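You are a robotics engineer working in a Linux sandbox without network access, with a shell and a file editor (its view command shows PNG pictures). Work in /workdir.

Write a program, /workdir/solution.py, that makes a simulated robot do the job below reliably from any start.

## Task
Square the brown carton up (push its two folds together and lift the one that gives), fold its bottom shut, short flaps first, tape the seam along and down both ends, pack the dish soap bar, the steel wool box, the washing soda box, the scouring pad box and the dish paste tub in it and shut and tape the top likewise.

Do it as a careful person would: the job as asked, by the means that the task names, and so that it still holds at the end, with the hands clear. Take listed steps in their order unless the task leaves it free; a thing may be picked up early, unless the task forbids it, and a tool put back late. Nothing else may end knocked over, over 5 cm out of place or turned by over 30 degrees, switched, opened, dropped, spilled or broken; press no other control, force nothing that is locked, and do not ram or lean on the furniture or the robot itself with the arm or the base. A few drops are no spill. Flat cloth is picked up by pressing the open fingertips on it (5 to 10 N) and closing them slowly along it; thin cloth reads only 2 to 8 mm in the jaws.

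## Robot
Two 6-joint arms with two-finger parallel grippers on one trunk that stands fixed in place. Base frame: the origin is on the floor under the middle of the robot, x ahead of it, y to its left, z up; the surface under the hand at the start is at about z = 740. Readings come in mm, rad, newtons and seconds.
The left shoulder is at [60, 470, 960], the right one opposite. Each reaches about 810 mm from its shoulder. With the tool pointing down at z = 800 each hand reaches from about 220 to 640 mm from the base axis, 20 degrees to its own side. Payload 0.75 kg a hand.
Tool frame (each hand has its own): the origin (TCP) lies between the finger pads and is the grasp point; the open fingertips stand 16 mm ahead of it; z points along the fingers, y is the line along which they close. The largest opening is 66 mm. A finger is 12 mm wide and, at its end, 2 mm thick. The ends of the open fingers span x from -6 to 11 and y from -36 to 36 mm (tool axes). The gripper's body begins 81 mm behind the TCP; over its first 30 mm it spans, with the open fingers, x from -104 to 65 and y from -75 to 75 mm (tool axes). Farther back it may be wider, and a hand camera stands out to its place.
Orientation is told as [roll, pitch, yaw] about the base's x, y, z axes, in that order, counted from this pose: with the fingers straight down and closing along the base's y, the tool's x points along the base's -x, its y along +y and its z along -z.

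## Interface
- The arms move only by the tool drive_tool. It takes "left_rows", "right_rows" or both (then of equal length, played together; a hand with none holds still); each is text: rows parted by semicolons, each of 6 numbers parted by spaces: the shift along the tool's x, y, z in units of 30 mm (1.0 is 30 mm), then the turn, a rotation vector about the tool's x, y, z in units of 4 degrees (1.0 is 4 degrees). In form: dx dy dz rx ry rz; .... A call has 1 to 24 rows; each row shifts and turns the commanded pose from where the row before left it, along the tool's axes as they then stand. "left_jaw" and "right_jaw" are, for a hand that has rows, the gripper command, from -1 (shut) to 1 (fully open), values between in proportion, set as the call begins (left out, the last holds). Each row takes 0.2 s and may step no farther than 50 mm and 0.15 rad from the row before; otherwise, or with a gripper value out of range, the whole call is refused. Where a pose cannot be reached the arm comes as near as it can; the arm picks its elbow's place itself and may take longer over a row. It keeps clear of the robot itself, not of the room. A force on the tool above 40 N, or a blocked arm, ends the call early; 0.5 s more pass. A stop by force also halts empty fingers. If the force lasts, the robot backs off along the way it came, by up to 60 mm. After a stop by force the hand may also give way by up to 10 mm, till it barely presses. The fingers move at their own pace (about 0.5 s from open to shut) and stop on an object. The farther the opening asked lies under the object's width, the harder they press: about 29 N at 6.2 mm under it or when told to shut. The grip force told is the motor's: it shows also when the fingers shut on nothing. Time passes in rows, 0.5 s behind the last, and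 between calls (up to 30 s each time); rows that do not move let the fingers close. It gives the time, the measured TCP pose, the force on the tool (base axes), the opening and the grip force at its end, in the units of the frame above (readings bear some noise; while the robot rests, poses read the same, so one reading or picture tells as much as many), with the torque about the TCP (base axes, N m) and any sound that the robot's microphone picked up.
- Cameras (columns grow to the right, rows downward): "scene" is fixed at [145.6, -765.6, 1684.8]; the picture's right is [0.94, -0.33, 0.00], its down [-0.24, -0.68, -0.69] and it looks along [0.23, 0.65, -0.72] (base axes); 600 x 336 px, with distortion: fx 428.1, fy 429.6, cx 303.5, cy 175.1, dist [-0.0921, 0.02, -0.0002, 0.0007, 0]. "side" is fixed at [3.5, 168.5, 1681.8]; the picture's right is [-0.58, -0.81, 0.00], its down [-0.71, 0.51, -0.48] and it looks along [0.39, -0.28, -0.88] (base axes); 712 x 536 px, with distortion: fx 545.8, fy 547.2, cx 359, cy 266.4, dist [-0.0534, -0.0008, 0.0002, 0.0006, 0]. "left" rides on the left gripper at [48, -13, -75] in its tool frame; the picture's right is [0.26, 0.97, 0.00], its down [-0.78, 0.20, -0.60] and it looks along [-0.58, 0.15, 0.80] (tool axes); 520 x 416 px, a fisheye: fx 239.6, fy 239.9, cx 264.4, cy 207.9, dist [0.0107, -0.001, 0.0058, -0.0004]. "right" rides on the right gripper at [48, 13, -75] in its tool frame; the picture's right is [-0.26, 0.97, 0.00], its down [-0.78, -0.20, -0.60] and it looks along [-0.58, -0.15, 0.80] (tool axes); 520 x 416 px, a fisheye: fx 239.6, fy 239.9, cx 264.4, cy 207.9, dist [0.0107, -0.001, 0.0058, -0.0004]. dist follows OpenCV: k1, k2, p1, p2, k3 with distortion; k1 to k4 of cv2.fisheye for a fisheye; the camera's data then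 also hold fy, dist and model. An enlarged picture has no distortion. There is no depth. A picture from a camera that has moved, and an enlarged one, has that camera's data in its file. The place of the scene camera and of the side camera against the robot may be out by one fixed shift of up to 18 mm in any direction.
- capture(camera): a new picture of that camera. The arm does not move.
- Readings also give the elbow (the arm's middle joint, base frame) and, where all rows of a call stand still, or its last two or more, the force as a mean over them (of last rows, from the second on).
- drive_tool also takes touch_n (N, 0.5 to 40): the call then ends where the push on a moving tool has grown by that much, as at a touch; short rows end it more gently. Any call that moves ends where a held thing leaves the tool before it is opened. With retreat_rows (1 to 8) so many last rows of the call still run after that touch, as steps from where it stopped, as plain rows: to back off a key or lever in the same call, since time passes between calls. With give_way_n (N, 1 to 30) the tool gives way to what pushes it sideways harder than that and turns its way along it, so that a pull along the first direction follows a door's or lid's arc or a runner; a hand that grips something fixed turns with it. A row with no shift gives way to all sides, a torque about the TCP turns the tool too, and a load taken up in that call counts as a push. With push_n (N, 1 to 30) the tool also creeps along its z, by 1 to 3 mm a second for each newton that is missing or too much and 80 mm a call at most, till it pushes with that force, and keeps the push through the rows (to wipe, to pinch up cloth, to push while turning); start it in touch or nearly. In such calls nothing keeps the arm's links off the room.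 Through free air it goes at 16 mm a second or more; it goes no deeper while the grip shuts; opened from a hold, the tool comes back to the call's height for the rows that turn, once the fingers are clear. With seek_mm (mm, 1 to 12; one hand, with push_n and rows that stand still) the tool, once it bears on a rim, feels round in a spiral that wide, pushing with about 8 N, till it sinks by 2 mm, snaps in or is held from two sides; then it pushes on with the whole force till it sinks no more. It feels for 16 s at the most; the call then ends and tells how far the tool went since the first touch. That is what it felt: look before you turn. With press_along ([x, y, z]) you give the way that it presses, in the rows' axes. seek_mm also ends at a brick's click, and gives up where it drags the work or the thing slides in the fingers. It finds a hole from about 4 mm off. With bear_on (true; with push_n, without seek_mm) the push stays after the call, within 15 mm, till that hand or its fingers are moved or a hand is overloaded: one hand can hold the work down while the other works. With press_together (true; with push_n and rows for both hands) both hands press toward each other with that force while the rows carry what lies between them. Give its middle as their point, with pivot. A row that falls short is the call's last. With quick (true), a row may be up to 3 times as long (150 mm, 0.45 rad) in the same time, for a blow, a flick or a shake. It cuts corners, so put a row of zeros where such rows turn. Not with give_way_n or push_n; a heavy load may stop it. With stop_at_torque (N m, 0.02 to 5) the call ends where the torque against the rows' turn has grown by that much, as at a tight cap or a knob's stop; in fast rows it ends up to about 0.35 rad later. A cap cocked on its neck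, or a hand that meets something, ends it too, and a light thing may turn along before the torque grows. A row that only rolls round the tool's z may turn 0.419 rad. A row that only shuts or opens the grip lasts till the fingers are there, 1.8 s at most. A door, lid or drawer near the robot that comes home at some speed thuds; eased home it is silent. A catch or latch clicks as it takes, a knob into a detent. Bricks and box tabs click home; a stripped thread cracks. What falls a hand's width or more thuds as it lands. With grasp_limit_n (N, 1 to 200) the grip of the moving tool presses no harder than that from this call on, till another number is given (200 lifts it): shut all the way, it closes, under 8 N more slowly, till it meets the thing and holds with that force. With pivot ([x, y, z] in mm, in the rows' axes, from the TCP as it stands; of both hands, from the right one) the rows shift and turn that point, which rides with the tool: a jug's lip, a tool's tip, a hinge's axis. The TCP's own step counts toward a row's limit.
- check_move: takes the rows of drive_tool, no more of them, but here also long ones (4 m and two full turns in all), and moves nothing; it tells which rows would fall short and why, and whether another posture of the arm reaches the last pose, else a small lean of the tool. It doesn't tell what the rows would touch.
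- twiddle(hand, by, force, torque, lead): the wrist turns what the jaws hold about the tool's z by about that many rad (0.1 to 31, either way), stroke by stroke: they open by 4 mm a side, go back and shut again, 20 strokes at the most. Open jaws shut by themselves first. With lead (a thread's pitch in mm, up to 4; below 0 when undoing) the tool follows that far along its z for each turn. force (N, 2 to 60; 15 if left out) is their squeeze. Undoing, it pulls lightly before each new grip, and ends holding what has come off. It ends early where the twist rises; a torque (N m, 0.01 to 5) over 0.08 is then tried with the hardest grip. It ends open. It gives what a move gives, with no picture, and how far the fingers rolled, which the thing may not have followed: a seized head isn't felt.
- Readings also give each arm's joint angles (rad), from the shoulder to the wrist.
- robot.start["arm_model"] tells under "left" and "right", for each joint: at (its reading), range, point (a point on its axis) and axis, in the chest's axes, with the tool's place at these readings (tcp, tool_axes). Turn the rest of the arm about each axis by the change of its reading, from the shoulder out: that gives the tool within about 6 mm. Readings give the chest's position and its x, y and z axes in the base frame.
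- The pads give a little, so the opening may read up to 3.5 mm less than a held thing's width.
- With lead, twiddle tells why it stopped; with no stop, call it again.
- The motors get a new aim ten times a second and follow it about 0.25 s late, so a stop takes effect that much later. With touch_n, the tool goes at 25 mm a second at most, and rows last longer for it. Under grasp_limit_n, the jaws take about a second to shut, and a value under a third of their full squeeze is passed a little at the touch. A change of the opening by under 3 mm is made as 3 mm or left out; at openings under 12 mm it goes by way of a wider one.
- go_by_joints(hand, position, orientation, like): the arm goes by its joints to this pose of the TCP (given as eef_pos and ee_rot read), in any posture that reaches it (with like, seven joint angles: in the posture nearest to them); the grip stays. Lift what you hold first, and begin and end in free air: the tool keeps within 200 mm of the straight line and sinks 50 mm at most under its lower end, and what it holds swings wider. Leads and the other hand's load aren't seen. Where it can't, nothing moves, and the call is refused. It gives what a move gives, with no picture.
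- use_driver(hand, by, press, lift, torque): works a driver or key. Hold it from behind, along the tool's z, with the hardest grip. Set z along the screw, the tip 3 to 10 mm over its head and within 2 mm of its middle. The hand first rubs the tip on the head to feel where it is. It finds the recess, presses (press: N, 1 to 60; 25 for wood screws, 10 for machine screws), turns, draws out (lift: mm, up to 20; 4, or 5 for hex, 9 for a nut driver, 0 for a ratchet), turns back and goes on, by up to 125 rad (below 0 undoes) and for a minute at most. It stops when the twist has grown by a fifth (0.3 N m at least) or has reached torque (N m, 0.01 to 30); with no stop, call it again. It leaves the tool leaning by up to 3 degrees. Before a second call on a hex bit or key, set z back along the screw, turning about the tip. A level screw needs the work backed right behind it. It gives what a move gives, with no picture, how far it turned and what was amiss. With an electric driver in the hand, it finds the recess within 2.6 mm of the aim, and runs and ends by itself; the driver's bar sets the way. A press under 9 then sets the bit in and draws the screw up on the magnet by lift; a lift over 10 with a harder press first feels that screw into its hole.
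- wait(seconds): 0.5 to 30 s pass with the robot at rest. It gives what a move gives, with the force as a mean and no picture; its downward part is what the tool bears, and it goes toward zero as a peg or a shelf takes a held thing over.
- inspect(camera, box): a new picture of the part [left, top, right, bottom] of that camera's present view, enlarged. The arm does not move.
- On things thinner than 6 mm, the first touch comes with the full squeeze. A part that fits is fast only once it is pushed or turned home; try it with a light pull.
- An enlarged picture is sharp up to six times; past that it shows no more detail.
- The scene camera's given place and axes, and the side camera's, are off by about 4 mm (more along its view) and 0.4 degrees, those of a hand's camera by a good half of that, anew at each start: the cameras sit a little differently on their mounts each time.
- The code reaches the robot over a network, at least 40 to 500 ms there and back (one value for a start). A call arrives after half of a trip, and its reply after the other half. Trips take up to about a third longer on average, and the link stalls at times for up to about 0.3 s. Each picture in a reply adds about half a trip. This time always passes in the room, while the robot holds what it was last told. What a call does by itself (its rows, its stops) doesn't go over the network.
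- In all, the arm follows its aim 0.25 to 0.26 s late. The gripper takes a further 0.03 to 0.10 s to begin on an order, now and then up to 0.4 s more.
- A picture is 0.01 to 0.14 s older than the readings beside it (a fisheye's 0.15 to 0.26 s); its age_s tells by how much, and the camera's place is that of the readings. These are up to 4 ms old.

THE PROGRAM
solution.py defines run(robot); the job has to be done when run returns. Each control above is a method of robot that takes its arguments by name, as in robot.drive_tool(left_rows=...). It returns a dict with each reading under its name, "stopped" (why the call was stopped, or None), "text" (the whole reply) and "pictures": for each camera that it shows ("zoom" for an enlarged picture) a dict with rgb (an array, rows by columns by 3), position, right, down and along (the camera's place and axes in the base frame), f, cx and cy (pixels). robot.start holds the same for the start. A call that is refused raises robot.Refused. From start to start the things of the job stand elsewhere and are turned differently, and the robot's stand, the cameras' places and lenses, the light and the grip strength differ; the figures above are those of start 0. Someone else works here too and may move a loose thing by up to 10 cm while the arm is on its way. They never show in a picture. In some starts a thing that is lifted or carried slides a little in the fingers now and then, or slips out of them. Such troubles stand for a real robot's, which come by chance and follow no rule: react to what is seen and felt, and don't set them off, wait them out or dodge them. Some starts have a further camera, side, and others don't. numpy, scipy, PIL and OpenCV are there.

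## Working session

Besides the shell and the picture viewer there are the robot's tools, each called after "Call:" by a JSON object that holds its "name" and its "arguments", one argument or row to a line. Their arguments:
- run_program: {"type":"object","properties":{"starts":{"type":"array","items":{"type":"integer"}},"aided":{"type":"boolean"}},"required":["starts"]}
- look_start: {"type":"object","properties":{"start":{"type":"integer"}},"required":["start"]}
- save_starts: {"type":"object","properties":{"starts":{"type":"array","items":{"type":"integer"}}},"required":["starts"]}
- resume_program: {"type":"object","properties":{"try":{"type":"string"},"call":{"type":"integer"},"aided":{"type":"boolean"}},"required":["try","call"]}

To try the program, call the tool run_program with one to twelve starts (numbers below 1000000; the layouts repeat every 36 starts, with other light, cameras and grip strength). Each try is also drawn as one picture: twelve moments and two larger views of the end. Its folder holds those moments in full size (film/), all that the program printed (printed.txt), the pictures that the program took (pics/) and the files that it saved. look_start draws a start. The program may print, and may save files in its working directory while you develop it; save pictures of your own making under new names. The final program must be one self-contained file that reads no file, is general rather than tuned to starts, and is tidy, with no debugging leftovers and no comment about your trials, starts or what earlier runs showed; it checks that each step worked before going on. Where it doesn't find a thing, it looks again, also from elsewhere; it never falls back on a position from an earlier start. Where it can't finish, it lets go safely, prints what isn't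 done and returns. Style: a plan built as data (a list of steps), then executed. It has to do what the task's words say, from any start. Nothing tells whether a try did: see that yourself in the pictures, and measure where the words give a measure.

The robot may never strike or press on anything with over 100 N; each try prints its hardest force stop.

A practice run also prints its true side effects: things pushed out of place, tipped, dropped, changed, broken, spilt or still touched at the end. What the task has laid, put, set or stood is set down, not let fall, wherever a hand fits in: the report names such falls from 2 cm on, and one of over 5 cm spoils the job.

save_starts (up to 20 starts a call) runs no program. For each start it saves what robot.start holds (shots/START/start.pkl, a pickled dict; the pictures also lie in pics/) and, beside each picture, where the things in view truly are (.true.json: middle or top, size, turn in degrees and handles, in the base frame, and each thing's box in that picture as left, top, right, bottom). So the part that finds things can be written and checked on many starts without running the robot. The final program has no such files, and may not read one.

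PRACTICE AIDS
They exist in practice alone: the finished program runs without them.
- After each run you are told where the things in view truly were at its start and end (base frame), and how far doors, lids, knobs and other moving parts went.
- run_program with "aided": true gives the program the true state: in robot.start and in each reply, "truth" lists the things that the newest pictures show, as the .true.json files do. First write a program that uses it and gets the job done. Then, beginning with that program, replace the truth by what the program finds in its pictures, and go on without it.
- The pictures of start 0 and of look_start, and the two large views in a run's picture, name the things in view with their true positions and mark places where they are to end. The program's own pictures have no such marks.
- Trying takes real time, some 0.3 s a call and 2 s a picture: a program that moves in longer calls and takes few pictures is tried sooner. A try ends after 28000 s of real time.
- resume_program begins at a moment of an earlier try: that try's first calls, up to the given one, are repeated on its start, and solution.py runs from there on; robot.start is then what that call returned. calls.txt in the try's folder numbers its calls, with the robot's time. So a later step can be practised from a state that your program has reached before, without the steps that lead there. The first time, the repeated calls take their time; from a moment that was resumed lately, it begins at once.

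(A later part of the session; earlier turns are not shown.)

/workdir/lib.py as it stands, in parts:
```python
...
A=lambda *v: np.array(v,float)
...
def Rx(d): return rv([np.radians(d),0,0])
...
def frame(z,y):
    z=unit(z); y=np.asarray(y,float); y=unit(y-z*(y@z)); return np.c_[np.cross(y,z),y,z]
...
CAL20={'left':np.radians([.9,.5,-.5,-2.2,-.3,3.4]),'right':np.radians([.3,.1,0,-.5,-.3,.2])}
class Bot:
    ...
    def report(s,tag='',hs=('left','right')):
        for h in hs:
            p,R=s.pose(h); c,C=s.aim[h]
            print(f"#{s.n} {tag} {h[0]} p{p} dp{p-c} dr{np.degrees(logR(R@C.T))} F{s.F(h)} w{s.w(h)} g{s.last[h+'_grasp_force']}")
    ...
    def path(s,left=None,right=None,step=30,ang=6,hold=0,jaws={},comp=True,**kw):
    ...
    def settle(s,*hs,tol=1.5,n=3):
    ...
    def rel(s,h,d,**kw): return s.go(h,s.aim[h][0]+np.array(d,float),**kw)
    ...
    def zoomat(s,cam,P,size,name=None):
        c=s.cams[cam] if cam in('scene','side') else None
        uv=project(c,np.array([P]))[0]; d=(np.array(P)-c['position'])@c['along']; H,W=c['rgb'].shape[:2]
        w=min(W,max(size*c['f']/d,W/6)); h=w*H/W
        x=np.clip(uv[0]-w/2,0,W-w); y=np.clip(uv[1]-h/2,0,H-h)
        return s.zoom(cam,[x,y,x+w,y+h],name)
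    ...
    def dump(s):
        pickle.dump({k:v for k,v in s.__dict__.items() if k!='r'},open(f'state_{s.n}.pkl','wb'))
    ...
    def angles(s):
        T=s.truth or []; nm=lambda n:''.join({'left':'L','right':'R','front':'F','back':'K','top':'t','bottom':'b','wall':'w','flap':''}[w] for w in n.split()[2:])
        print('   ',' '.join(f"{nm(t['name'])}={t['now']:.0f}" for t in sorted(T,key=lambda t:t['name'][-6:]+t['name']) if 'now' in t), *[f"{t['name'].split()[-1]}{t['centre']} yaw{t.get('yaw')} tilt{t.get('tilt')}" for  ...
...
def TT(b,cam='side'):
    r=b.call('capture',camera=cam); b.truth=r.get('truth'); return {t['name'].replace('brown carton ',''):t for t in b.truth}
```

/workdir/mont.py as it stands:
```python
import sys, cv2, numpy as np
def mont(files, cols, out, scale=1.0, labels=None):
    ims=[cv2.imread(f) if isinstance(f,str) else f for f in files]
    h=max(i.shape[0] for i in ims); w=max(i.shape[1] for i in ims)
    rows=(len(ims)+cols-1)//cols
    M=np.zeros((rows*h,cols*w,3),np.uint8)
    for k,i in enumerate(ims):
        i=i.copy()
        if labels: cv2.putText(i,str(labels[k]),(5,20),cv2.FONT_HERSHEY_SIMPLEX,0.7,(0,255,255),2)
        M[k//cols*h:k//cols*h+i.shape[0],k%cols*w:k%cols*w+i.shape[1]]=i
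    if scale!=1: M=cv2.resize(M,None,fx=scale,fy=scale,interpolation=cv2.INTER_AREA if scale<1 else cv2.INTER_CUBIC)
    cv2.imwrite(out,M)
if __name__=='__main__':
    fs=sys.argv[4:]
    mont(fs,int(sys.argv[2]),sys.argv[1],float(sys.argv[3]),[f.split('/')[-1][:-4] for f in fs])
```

```bash
cd /workdir; ls; ls runs/022_start20 runs/022_start20/pics
```

```text
__pycache__
ba.py
ba17.pkl
ba2.py
ba20.pkl
camerr.py
fr.py
fr2.py
lib.py
mont.py
pics
runs
shots
solution.py
start0
tb.py
v
runs/022_start20:
001_left.pkl
001_left.png
002_zleft.pkl
002_zleft.png
003_right.pkl
003_right.png
004_zright.pkl
004_zright.png
005_side.pkl
005_side.png
006_zside.pkl
006_zside.png
007_zside.pkl
007_zside.png
calls.txt
film
film.png
pics
printed.txt
solution.py

runs/022_start20/pics:
077_left.json
077_left.png
078_zoom.json
078_zoom.png
079_right.json
079_right.png
080_zoom.json
080_zoom.png
081_side.json
081_side.png
082_zoom.json
082_zoom.png
083_zoom.json
083_zoom.png
```

```bash
cd /workdir; cat lib.py; echo ------; cat solution.py
```

```text
import numpy as np, cv2, pickle, os
from scipy.spatial.transform import Rotation as Rot
np.set_printoptions(precision=1, suppress=True, linewidth=170)
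R0=np.diag([-1.,1.,-1.])
A=lambda *v: np.array(v,float)
def unit(v): v=np.asarray(v,float); return v/np.linalg.norm(v)
def rv(v): return Rot.from_rotvec(v).as_matrix()
def logR(R): return Rot.from_matrix(R).as_rotvec()
def Rz(d): return rv([0,0,np.radians(d)])
def Ry(d): return rv([0,np.radians(d),0])
def Rx(d): return rv([np.radians(d),0,0])
def rpy(r): return Rot.from_euler('xyz',r).as_matrix()@R0
def torpy(R): return Rot.from_matrix(R@R0).as_euler('xyz')
def frame(z,y):
    z=unit(z); y=np.asarray(y,float); y=unit(y-z*(y@z)); return np.c_[np.cross(y,z),y,z]
def framex(z,x):
    z=unit(z); x=np.asarray(x,float); x=unit(x-z*(x@z)); return np.c_[x,np.cross(z,x),z]
class Kin:
    def __init__(s,start,h):
        m=start['arm_model'][h]; k=[0,1,3,4,5,6]
        s.at=np.array(m['at'])[k]; s.rng=np.array(m['range'])[k]
        s.pt=np.array(m['point'])[k]+A(0,0,960); s.ax=np.array([unit(a) for a in np.array(m['axis'])[k]])
        s.p=np.array(m['tcp'])+A(0,0,960); u,_,vt=np.linalg.svd(np.array(m['tool_axes']).T); s.R=u@vt
    def fk(s,q,jac=False):
        R=np.eye(3); t=np.zeros(3); P=[];X=[]
        for i in range(6):
            P.append(R@s.pt[i]+t); X.append(R@s.ax[i])
            Q=cv2.Rodrigues(s.ax[i]*(q[i]-s.at[i]))[0]
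            t=R@(s.pt[i]-Q@s.pt[i])+t; R=R@Q
        p=R@s.p+t; R=R@s.R
        if not jac: return p,R
        P=np.array(P);X=np.array(X)
        return p,R,np.r_[np.cross(X,p-P).T,X.T],P
    def ik(s,p,R,q0,n=40):
        q=np.array(q0,float); W=A(1,1,1,200,200,200)
        for _ in range(n):
            pp,RR,J,_=s.fk(q,True)
            e=np.r_[p-pp,cv2.Rodrigues(R@RR.T)[0].ravel()]*W
            if np.abs(e).max()<0.05: break
            J=J*W[:,None]
            d=np.linalg.solve(J.T@J+100*np.eye(6),J.T@e)
            d*=min(1,0.3/np.abs(d).max())
            q=np.clip(q+d,s.rng[:,0],s.rng[:,1])
        return q,np.linalg.norm(e)
LAG=A(2.5,8.,7.,1.,4.,2.)/1000
CAL20={'left':np.radians([.9,.5,-.5,-2.2,-.3,3.4]),'right':np.radians([.3,.1,0,-.5,-.3,.2])}
class Bot:
    def __init__(s,robot,cal=None):
        s.r=robot; s.last=robot.start; s.n=0; s.truth=None
        if 'arm_model' not in robot.start: return
        H=('left','right')
        s.kin={h:Kin(robot.start,h) for h in H}; s.cams=dict(robot.start['pictures'])
        s.dq=cal or {h:np.zeros(6) for h in H}
        s.cmd={h:s.read(h) for h in H}; s.qa={h:s.q(h) for h in H}; s.aim={h:s.pose(h) for h in H}
        s.dirn={h:np.zeros(6) for h in H}; s.trim={h:np.zeros(6) for h in H}
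    def read(s,h): return np.array(s.last[h+'_eef_pos']),rpy(s.last[h+'_ee_rot'])
    def q(s,h):
        q=np.array(s.last[h+'_joint angles'])[[0,1,3,4,5,6]]
        return s.kin[h].ik(*s.read(h),q,2)[0]+s.dq[h]
    def pose(s,h): return s.kin[h].fk(s.q(h))
    def F(s,h): return np.array(s.last[h+'_force'])
    def M(s,h): return np.array(s.last[h+'_moment'])
    def w(s,h): return s.last[h+'_grip_width']
    def call(s,name,**k):
        r=getattr(s.r,name)(**k); s.n+=1
        if 'left_eef_pos' in r: s.last=r
        ex=[l for l in r['text'].split('\n') if not l.startswith(('t:','left_','right_','chest','left joints','right joints','truth','stops so far')) and 'of its own' not in l and l!='taken' and l.strip()]
        if ex: print(f'  [{s.n}]',' | '.join(ex).replace('the force on the tool changed by as much as was asked','touch').split('; the commanded' if not getattr(s,'verbose',0) else '@@')[0][:600])
        return r
    def report(s,tag='',hs=('left','right')):
        for h in hs:
            p,R=s.pose(h); c,C=s.aim[h]
            print(f"#{s.n} {tag} {h[0]} p{p} dp{p-c} dr{np.degrees(logR(R@C.T))} F{s.F(h)} w{s.w(h)} g{s.last[h+'_grasp_force']}")
    def command(s,h,q,dirn):
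        _,_,_,P=s.kin[h].fk(q,True); load=np.hypot(*(P[4]-P[1])[:2])/62
        lag=LAG+A(0,1.3e-3*load,0,0,0,0); sag=A(0,1.8e-3*load-4.9e-3,0,0,0,0)
        return s.kin[h].fk(q-s.dq[h]+lag*dirn-sag+s.trim[h])
    def path(s,left=None,right=None,step=30,ang=6,hold=0,jaws={},comp=True,**kw):
        W={h:w for h,w in(('left',left),('right',right)) if w}
        cur={h:s.aim[h] for h in W}; seq={h:[] for h in W}
        for i in range(max(len(w) for w in W.values())):
            tg={h:W[h][min(i,len(W[h])-1)] for h in W}
            tg={h:(np.array(t[0],float),cur[h][1] if t[1] is None else t[1]) for h,t in tg.items()}
            n=1
            for h in W:
                n=max(n,int(np.ceil(np.linalg.norm(tg[h][0]-cur[h][0])/step-1e-6)),int(np.ceil(np.degrees(np.linalg.norm(logR(cur[h][1].T@tg[h][1])))/ang-1e-6)))
            for h in W:
                (p0,Ra),(p1,Rb)=cur[h],tg[h]; v=logR(Ra.T@Rb)
                seq[h]+=[(p0+(p1-p0)*k/n,Ra@rv(v*k/n)) for k in range(1,n+1)]
                cur[h]=tg[h]
        for h in W: seq[h]+=[seq[h][-1]]*hold
        S={}
        for h in W:
            q=s.qa[h]; d=s.dirn[h]; m=9; worst=0; dq=0; S[h]=[]; far=0
            for p1,R1 in seq[h]:
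                q1,e=s.kin[h].ik(p1,R1,q); dq=max(dq,np.abs(q1-q).max()); m=min(m,abs(q1[4])); worst=max(worst,e); far=max(far,np.linalg.norm(p1-200*R1[:,2]-s.kin[h].pt[1]))
                if comp: d=np.clip(d+(q1-q)/0.005,-1,1)
                q=q1; S[h].append(((p1,R1),q,d,s.command(h,q,d)))
            if m<0.15 or worst>1 or dq>0.5 or far>585: print(f'far {far:.0f}',f'IKWARN #{s.n+1} {h} minq5 {m:.2f} err {worst:.0f} dq {dq:.2f} q',np.round(q,2).tolist())
        return s.play(S,jaws,**kw)
    def play(s,S,jaws={},**kw):
        N=len(next(iter(S.values()))); nc=-(-N//24); sz=-(-N//nc)
        for a in range(0,N,sz):
            k=dict(kw); c0=dict(s.cmd)
            for h in S:
                p,R=s.cmd[h]; rows=[]
                for _,_,_,(p1,R1) in S[h][a:a+sz]:
                    d=R.T@(p1-p); w=logR(R.T@R1); d*=min(1,49/(np.linalg.norm(d)+1e-9)); w*=min(1,0.148/(np.linalg.norm(w)+1e-9))
                    rows.append(' '.join(f'{x:.5f}' for x in np.r_[d/30,np.degrees(w)/4])); p,R=p+R@d,R@rv(w)
                k[h+'_rows']=';'.join(rows); s.cmd[h]=(p,R)
                if h in jaws: k[h+'_jaw']=float(np.clip(jaws[h]/33-1,-1,1))
            r=s.call('drive_tool',**k)
            if r['stopped'] or 'out of reach' in r['text']:
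                for h in S:
                    pts=[c0[h]]+[x[3] for x in S[h][a:a+sz]]; p=s.read(h)[0]; best=None
                    for i,((pa,Ra),(pb,Rb)) in enumerate(zip(pts,pts[1:])):
                        d=pb-pa; t=np.clip((p-pa)@d/max(d@d,1e-6),0,1); c=pa+t*d; e=np.linalg.norm(c-p)
                        if best is None or e<best[0]: best=(e,c,Ra@rv(t*logR(Ra.T@Rb)),i)
                    s.cmd[h]=s.read(h) if 'now the measured one' in r['text'] else best[1:3]; s.qa[h]=s.q(h); s.aim[h]=(s.pose(h)[0],S[h][a+best[3]][0][1]); s.dirn[h]=S[h][a+best[3]][2]*0
                if 'now the measured one' in r['text']:
                    for h in('left','right'): s.cmd[h]=s.read(h); s.qa[h]=s.q(h); s.aim[h]=s.pose(h); s.dirn[h]=np.zeros(6)
                s.report('stop',list(S))
                return False
            for h in S: s.aim[h],s.qa[h],s.dirn[h],_=S[h][min(a+sz,N)-1]
            if 'push_n' in kw or 'give_way_n' in kw:
                for h in S: s.cmd[h]=s.read(h); s.qa[h]=s.q(h); s.aim[h]=s.pose(h); s.dirn[h]=np.zeros(6)
        return True
    def settle(s,*hs,tol=1.5,n=3):
        for _ in range(n):
            S={}
            for h in hs:
                if np.linalg.norm(s.pose(h)[0]-s.aim[h][0])<tol: continue
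                e=s.qa[h]-s.q(h); d=s.dirn[h].copy(); big=abs(e)>0.0015
                same=big&(np.sign(e)*d>0.5); s.trim[h]=s.trim[h]+e*same+e*big*~same*0.5; d[big]=np.sign(e[big])
                S[h]=[(s.aim[h],s.qa[h],d,s.command(h,s.qa[h],d))]*2
            if not S: break
            s.play(S)
    def go(s,h,p,R=None,jaw=None,**kw):
        return s.path(**{h:[(p,R)]},jaws={} if jaw is None else {h:jaw},**kw)
    def rel(s,h,d,**kw): return s.go(h,s.aim[h][0]+np.array(d,float),**kw)
    def jaw(s,h,w,**kw): return s.go(h,s.aim[h][0],jaw=w,hold=2,**kw)
    def joints(s,h,p,R,like=None):
        q,e=s.kin[h].ik(A(*p),R,s.qa[h] if like is None else like,100); pc,Rc=s.command(h,q,np.zeros(6))
        s.call('go_by_joints',hand=h,position=pc.tolist(),orientation=torpy(Rc).tolist(),like=np.insert(q,2,0).tolist())
        s.cmd[h]=(pc,Rc); s.aim[h]=(A(*p),R); s.qa[h]=q; s.dirn[h]=np.zeros(6)
    def pic(s,cam,name=None):
        r=s.call('capture',camera=cam); p=r['pictures'][cam]; s.save(p,name or cam); s.truth=r.get('truth'); return p
    def zoom(s,cam,box,name=None):
        r=s.call('inspect',camera=cam,box=[int(x) for x in box]); p=r['pictures']['zoom']; s.save(p,name or 'z'+cam); s.truth=r.get('truth'); return p
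    def zoomat(s,cam,P,size,name=None):
        c=s.cams[cam] if cam in('scene','side') else None
        uv=project(c,np.array([P]))[0]; d=(np.array(P)-c['position'])@c['along']; H,W=c['rgb'].shape[:2]
        w=min(W,max(size*c['f']/d,W/6)); h=w*H/W
        x=np.clip(uv[0]-w/2,0,W-w); y=np.clip(uv[1]-h/2,0,H-h)
        return s.zoom(cam,[x,y,x+w,y+h],name)
    def save(s,p,name):
        cv2.imwrite(f'{s.n:03d}_{name}.png',p['rgb'][:,:,::-1])
        pickle.dump(({k:v for k,v in p.items() if k!='rgb'},{k:v for k,v in s.last.items() if k!='pictures'}),open(f'{s.n:03d}_{name}.pkl','wb'))
    def dump(s):
        pickle.dump({k:v for k,v in s.__dict__.items() if k!='r'},open(f'state_{s.n}.pkl','wb'))
    def load(s,f):
        d=pickle.load(open(f,'rb')); s.__dict__.update(d)
    def T(s,name):
        for t in s.last.get('truth') or []:
            if t['name']==name: return t
    def angles(s):
        T=s.truth or []; nm=lambda n:''.join({'left':'L','right':'R','front':'F','back':'K','top':'t','bottom':'b','wall':'w','flap':''}[w] for w in n.split()[2:])
        print('   ',' '.join(f"{nm(t['name'])}={t['now']:.0f}" for t in sorted(T,key=lambda t:t['name'][-6:]+t['name']) if 'now' in t), *[f"{t['name'].split()[-1]}{t['centre']} yaw{t.get('yaw')} tilt{t.get('tilt')}" for t in T if t['name'] in('brown carton','red tape gun')])
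def project(c,P):
    X=(np.asarray(P,float)-c['position'])@np.c_[c['right'],c['down'],c['along']]
    d=c.get('dist'); fy=c.get('fy',c['f'])
    if c.get('model')=='fisheye':
        r=np.hypot(X[...,0],X[...,1])+1e-9; t=np.arctan2(r,X[...,2]); t2=t*t
        k=t*(1+t2*(d[0]+t2*(d[1]+t2*(d[2]+t2*d[3]))))/r; x,y=X[...,0]*k,X[...,1]*k
    else:
        x,y=X[...,0]/X[...,2],X[...,1]/X[...,2]
        if d is not None:
            r2=x*x+y*y; k=1+r2*(d[0]+r2*(d[1]+r2*d[4]))
            x,y=x*k+2*d[2]*x*y+d[3]*(r2+2*x*x),y*k+d[2]*(r2+2*y*y)+2*d[3]*x*y
    return np.stack([c['f']*x+c['cx'],fy*y+c['cy']],-1)
def rays(c,uv):
    uv=np.asarray(uv,float); x=(uv[...,0]-c['cx'])/c['f']; y=(uv[...,1]-c['cy'])/c.get('fy',c['f']); d=c.get('dist')
    if c.get('model')=='fisheye':
        r=np.hypot(x,y)+1e-9; t=r.copy()
        for _ in range(8): t2=t*t; t=r/(1+t2*(d[0]+t2*(d[1]+t2*(d[2]+t2*d[3]))))
        X=np.stack([x/r*np.sin(t),y/r*np.sin(t),np.cos(t)],-1)
    else:
        if d is not None:
            x0,y0=x,y
            for _ in range(8):
                r2=x*x+y*y; k=1+r2*(d[0]+r2*(d[1]+r2*d[4]))
                x,y=(x0-2*d[2]*x*y-d[3]*(r2+2*x*x))/k,(y0-d[2]*(r2+2*y*y)-2*d[3]*x*y)/k
        X=np.stack([x,y,np.ones_like(x)],-1); X=X/np.linalg.norm(X,axis=-1,keepdims=True)
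    return X@np.c_[c['right'],c['down'],c['along']].T
def onplane(c,uv,z):
    d=rays(c,uv); return c['position']+d*((z-c['position'][2])/d[...,2])[...,None]
def topview(c,z,x0=200,x1=950,y0=-450,y1=400,res=1.5):
    xs=np.arange(x1,x0,-res); ys=np.arange(y1,y0,-res); Y,X=np.meshgrid(ys,xs)
    uv=project(c,np.stack([X,Y,np.full_like(X,z)],-1)).astype(np.float32)
    return cv2.remap(c['rgb'],uv[...,0],uv[...,1],cv2.INTER_CUBIC)
def loadpic(f):
    f=f.rsplit('.',1)[0]; c,last=pickle.load(open(f+'.pkl','rb')); c['rgb']=cv2.imread(f+'.png')[:,:,::-1].copy(); c['last']=last; return c

def tip(P,R,y=0):
    return (np.asarray(P,float)-R@A(3,y,16),R)

sn=lambda a:np.sin(np.radians(a)); cs=lambda a:np.cos(np.radians(a))
def TT(b,cam='side'):
    r=b.call('capture',camera=cam); b.truth=r.get('truth'); return {t['name'].replace('brown carton ',''):t for t in b.truth}
------
import sys; sys.path.insert(0,'/workdir')
from lib import *
def run(robot):
    b=Bot(robot); print({k:v for k,v in robot.start.items() if k.startswith(('left','right')) and ('pos' in k or 'rot' in k)})
    for h in('left','right'):
        p=b.pic(h); P=A(*robot.start[h+'_eef_pos'])+rpy(robot.start[h+'_ee_rot'])@A(3,0,16); u,v=project(p,P)
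        b.zoom(h,[u-80,v-64,u+80,v+64])
    b.cams={'side':b.pic('side')}
    b.zoomat('side',A(440,195,745),100); b.zoomat('side',A(440,-140,755),100)
```

```bash
cd /workdir; R=runs/022_start20; python3 mont.py v/m.png 2 0.9 $R/002_zleft.png $R/004_zright.png $R/006_zside.png $R/007_zside.png; cat $R/printed.txt; cat runs/019_start20/solution.py; cat runs/010_start20/solution.py
```

```text
{'left_eef_pos': [452.3, 206.1, 768.7], 'left_ee_rot': [0.056, -0.632, -1.606], 'right_eef_pos': [445.4, -143.8, 786.2], 'right_ee_rot': [0.01, -0.12, 1.56]}
import sys; sys.path.insert(0,'/workdir')
from lib import *
def edge(P,R): return (A(*P)-R@A(-3,0,16),R)
def run(robot):
    b=Bot(robot,CAL20); X=441; yc=70
    RL=lambda t:Rx(-t)@frame([0,0,-1],[1,0,0]); RR=lambda t:Rx(t)@Ry(-12)@frame([0,0,-1],[-1,0,0]) if 0 else Rx(t)@frame([0,0,-1],[-1,0,0])
    b.path(left=[edge([X,yc+112,800],RL(15))],right=[edge([X,yc-250,900],RR(10)),edge([X,yc-250,800],RR(10))],jaws={'left':40,'right':40})
    b.path(right=[edge([X,yc-250,742],RR(10))],step=10); b.settle('right'); b.path(right=[edge([X,yc-215,742],RR(10))],step=10); yc=95
    for tl,tr,zl,zr in[(17,8,745,742),(17,8,741,742),(0,8,741,742),(35,8,741,742),(35,8,745,742),(17,-5,741,742),(17,30,741,742),(17,30,741,747),(35,30,745,747),(0,30,741,747)]:
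        L=lambda d,dz=0:edge([X,yc+100+d,zl+dz],RL(tl)); R=lambda d,dz=0:edge([X,yc-240-d,zr+dz],RR(tr))
        b.path(left=[L(15,30),L(15)],right=[R(15,30),R(15)],step=10,hold=1); b.settle('left','right')
        out=''
        b.path(left=[L(-6)],right=[R(-6)],step=5,hold=1)
        for dl,dr,dz in((-10,-12,15),(-14,-20,30),(-18,-30,45)):
            b.path(left=[L(dl)],right=[R(dr,dz)],step=5,hold=1); T=TT(b); w=T.get('left wall') or T.get('right wall'); c=T.get('brown carton',{})
            gap=(b.pose('left')[0]-L(0)[0])[1]-(b.pose('right')[0]-R(0)[0])[1]
            out+=f" | a{w['now']:.0f} t{c.get('tilt')} F{b.F('left')[1]:.0f},{b.F('right')[1]:.0f} gap{gap:.0f}"
            if w['now']>6: break
        b.path(left=[L(0),L(15)],right=[R(0,10),R(15)],step=5,hold=1); T=TT(b); w=T.get('left wall') or T.get('right wall')
        yc=T['brown carton']['centre'][1]; X=T['brown carton']['centre'][0]
        print((tl,tr,zl,zr),out,'-> rest',w['now'],T['brown carton']['centre'],T['brown carton']['yaw'])
        if w['now']>3: 
            b.path(right=[R(15,60),edge([X,yc-170,800],RR(20)),edge([X,yc-170,745],RR(20)),edge([X,yc-170,800],RR(20)),R(15,60)],step=15); T=TT(b); w=T.get('left wall') or T.get('right wall'); print('pressed',w['now'])
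import sys; sys.path.insert(0,'/workdir')
from lib import *
def run(robot):
    b=Bot(robot,CAL20); C=A(441,0,800)
    def see(): b.zoomat('side',C,520); b.angles()
    RL=frame([0.,-0.3,-1],[1,0,0]); RR=frame([0.,0.15,-1],[-1,0,0])
    b.path(left=[([441,190,800],RL)],right=[([441,-187,800],RR)],jaws={'left':50,'right':50}); b.report()
    b.path(left=[([441,190,760],RL)],right=[([441,-187,758],RR)],step=10); b.report()
    b.settle('left','right'); b.report()
    b.path(left=[([441,178,760],RL)],right=[([441,-172,758],RR)],step=4); b.report(); see()
    for a0,a1 in((0,20),(20,45),(45,90),(90,120)):
        pts=[([441,-30-136*np.cos(np.radians(a)),756+134*np.sin(np.radians(a))],Rx(min(a,90)*0.4)@RR) for a in np.linspace(a0,a1,6)[1:]]
        b.path(right=pts,step=8); b.report(str(a1)); see()
    b.rel('right',[0,-100,0],step=8); see()
    b.rel('right',[0,-60,60],step=8); see()
    b.call('wait',seconds=10); see()
    b.dump()
```

View /workdir/v/m.png

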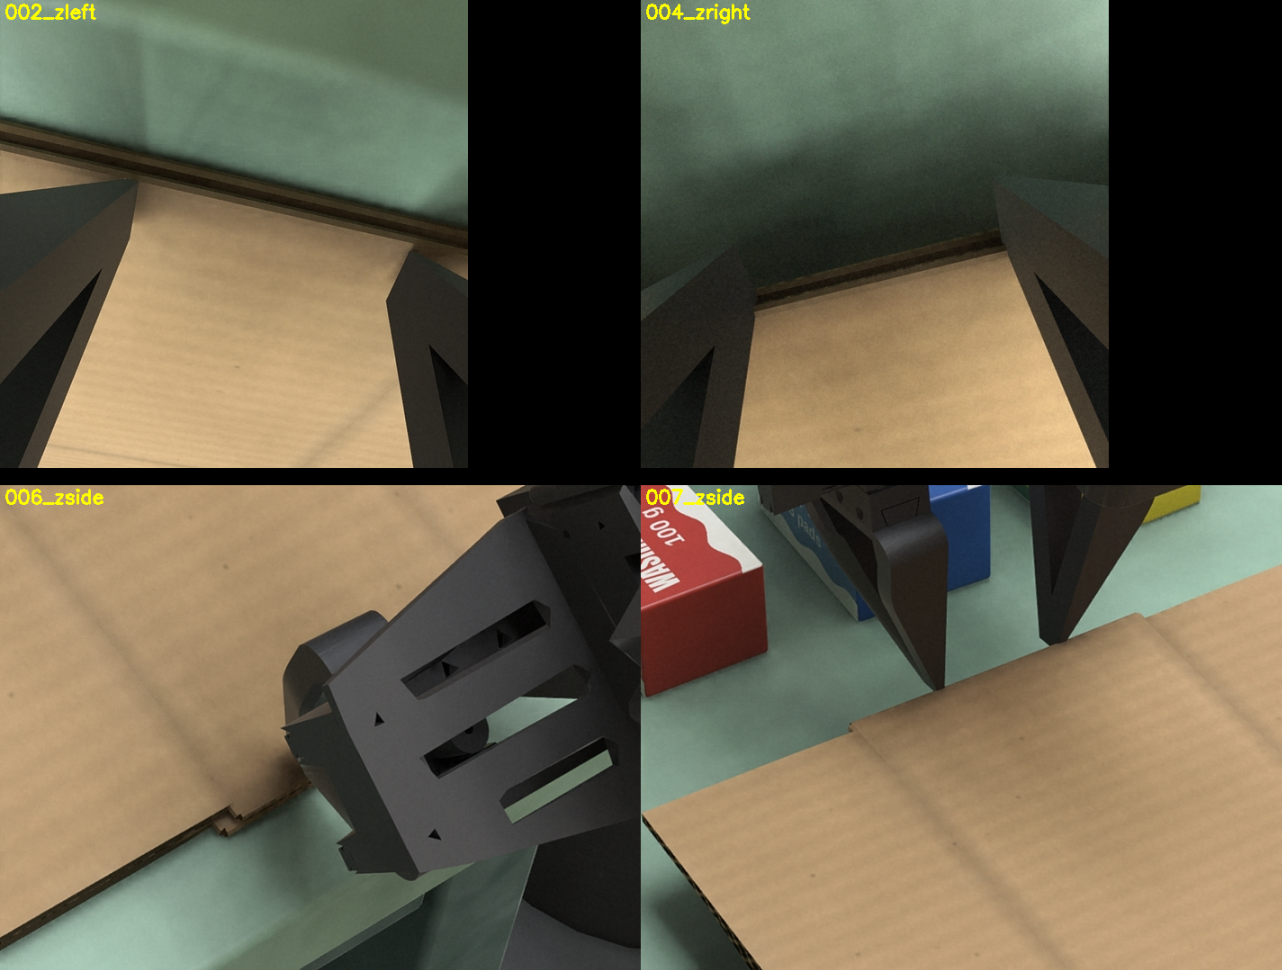

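View /workdir/start0/pics/000_side.png

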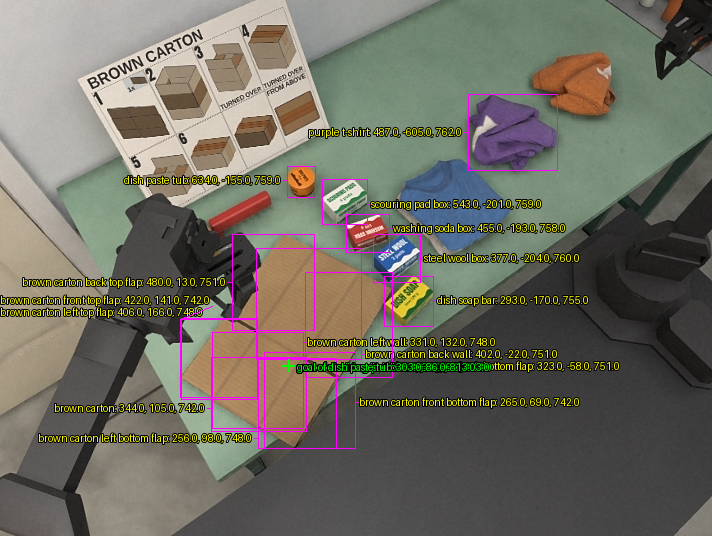

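```bash
cd /workdir
cut -c1-150 runs/010_start20/calls.txt | head -50; cut -c1-220 runs/010_start20/printed.txt
```

```text
1 4.2 s drive_tool
2 5.8 s drive_tool
3 6.8 s drive_tool
4 7.8 s drive_tool
5 8.8 s drive_tool
6 10.2 s drive_tool
7 10.2 s inspect
8 12.9 s drive_tool
9 13.0 s inspect
10 15.7 s drive_tool
11 15.8 s inspect
12 19.5 s drive_tool
13 19.6 s inspect
14 21.3 s drive_tool
15 21.4 s inspect
16 24.7 s drive_tool
17 24.7 s inspect
18 27.6 s drive_tool
19 27.7 s inspect
20 38.4 s wait
21 38.4 s inspect
#1  l p[440.4 188.7 802.5] dp[-0.6 -1.3  2.5] dr[-0.4 -0.2  0.1] F[ 1.6 -1.3  2.1] w50.1 g0.1
#1  r p[ 441.5 -187.7  800.2] dp[ 0.5 -0.7  0.2] dr[-0.2 -0.4  0.1] F[-5.1 -4.5  1.4] w50.1 g0.0
#2  l p[438.6 189.3 762.3] dp[-2.4 -0.7  2.3] dr[-0.4  0.2 -0.1] F[-1.7  2.   3.1] w50.1 g0.0
#2  r p[ 442.2 -186.3  759. ] dp[1.2 0.7 1. ] dr[ 0.1 -0.5  0.3] F[0.7 0.9 3.2] w50.1 g0.1
#5  l p[441.4 189.7 759.4] dp[ 0.4 -0.3 -0.6] dr[ 0.1 -0.1 -0.3] F[ 7.2 -3.5 -3. ] w50.1 g0.0
#5  r p[ 440.5 -186.9  757.4] dp[-0.5  0.1 -0.6] dr[-0.1  0.1  0.2] F[ 0.9  1.  -3.2] w50.1 g0.0
#6  l p[441.7 177.8 759.3] dp[ 0.7 -0.2 -0.7] dr[ 0.2 -0.3 -0. ] F[-7.9  5.4  2. ] w50.1 g0.1
#6  r p[ 441.9 -173.9  759.2] dp[ 0.9 -1.9  1.2] dr[ 0.1 -0.2 -0.1] F[-8.  -7.2  3.1] w50.1 g0.1
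    Kw=178 Kb=0 Fb=0 Lb=0 Rb=-0 Kt=0 Lt=0 Lw=2 Rw=2 carton[441.0, 71.0, 742.0] yaw-90.0 tilt0
#8 20 l p[443.3 180.5 758.1] dp[ 2.3  2.5 -1.9] dr[ 0.4 -0.2  0.1] F[-5.   9.4  3.3] w50.1 g0.1
#8 20 r p[ 445.8 -169.3  797.4] dp[  4.8 -11.5  -4.4] dr[-1.2  0.  -0.2] F[ 7.4 -3.7 -3.9] w50.1 g0.1
    Kw=178 Fb=0 Lb=0 Rb=-0 Kt=0 Ft=0 Lt=0 Lw=2 Rw=2 carton[442.0, 75.0, 752.0] yaw-90.0 tilt6
#10 45 l p[444.4 183.4 758. ] dp[ 3.4  5.4 -2. ] dr[ 0.6 -0.2  0.2] F[-3.4 10.2  5.7] w50.1 g0.4
#10 45 r p[ 446.  -134.4  851.9] dp[ 5.  -8.2  1.1] dr[-0.6 -0.3 -0.2] F[ 0.6 -6.2 -1.2] w50.1 g0.1
    Kw=136 Fb=0 Lb=0 Rb=-0 Kt=0 Lt=0 Rt=-0 Lw=44 Rw=44 carton[444.0, 76.0, 742.0] yaw-90.0 tilt0
#12 90 l p[451.2 184.7 766.1] dp[10.2  6.7  6.1] dr[-0.3 -1.1  0.3] F[-4.  17.4 14.4] w50.4 g1.3
#12 90 r p[457.8 -45.8 895.2] dp[ 16.8 -15.8   5.2] dr[-0.6 -1.8 -1. ] F[ -5.5 -21.    7.9] w50.1 g0.1
    Kw=93 Lb=0 Rb=-0 Kt=0 Ft=0 Lt=0 Rt=-0 Lw=87 Rw=87 carton[444.0, 74.0, 742.0] yaw-90.0 tilt0
  [14] stops so far: 1, the hardest at 40 N | stopped in row 6 (right hand): the force on the tool passed its limit at 40 N (the readings are from after the stop)
#14 stop r p[468.2 -29.1 896. ] dp[0. 0. 0.] dr[ 0.  -2.3 -1.4] F[7.2 4.2 3.7] w50.1 g0.0
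#14 120 l p[460.7 197.7 766.3] dp[19.7 19.7  6.3] dr[-0.2 -1.3  1.7] F[2.  0.5 2. ] w50.1 g0.1
#14 120 r p[468.2 -29.1 896. ] dp[0. 0. 0.] dr[ 0.  -2.3 -1.4] F[7.2 4.2 3.7] w50.1 g0.0
    Kw=86 Lb=0 Rb=-0 Kt=0 Ft=0 Lt=0 Rt=-0 Lw=94 Rw=94 carton[454.0, 74.0, 742.0] yaw-90.0 tilt0
  [16] stops so far: 1, the hardest at 40 N
    Kw=89 Fb=0 Lb=0 Rb=-0 Ft=0 Lt=0 Rt=-0 Lw=91 Rw=91 carton[454.0, 75.0, 742.0] yaw-90.0 tilt0
  [18] stops so far: 1, the hardest at 40 N
    Kw=137 Fb=0 Lb=0 Kt=0 Ft=0 Lt=0 Rt=-0 Lw=43 Rw=43 carton[454.0, 78.0, 742.0] yaw-90.0 tilt0
  [20] stops so far: 1, the hardest at 40 N
    Kw=137 Fb=0 Lb=0 Kt=0 Ft=0 Lt=0 Rt=-0 Lw=43 Rw=43 carton[454.0, 78.0, 742.0] yaw-90.0 tilt0
```

```bash
cd /workdir; cat > solution.py <<'E'
import sys; sys.path.insert(0,'/workdir')
from lib import *
def run(robot):
    b=Bot(robot,CAL20); C=A(441,30,800)
    def see(tag=''): b.zoomat('side',C,560); b.report(tag); b.angles()
    RL=frame([0.,-0.3,-1],[1,0,0]); RR=frame([0.,0.15,-1],[-1,0,0])
    b.path(left=[([441,190,800],RL)],right=[([441,-187,800],RR)],jaws={'left':50,'right':50})
    b.path(left=[([441,190,760],RL)],right=[([441,-187,758],RR)],step=10)
    b.settle('left','right')
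    b.path(left=[([441,178,760],RL)],right=[([441,-172,758],RR)],step=4); b.zoomat('side',C,520)
    for a0,a1 in((0,20),(20,45),(45,65)):
        pts=[([441,-30-136*np.cos(np.radians(a)),756+134*np.sin(np.radians(a))],Rx(min(a,90)*0.4)@RR) for a in np.linspace(a0,a1,6)[1:]]
        b.path(right=pts,step=8); b.zoomat('side',C,520); b.angles()
    b.rel('right',[0,-90,0],step=8); b.path(left=[(b.aim['left'][0]+A(0,15,10),None)],right=[(b.aim['right'][0]+A(0,-20,30),None)]); see('rest')
    b.dump()
    T=TT(b); print(T['brown carton'],T['right wall'])
E
```

```text
(no output)
```

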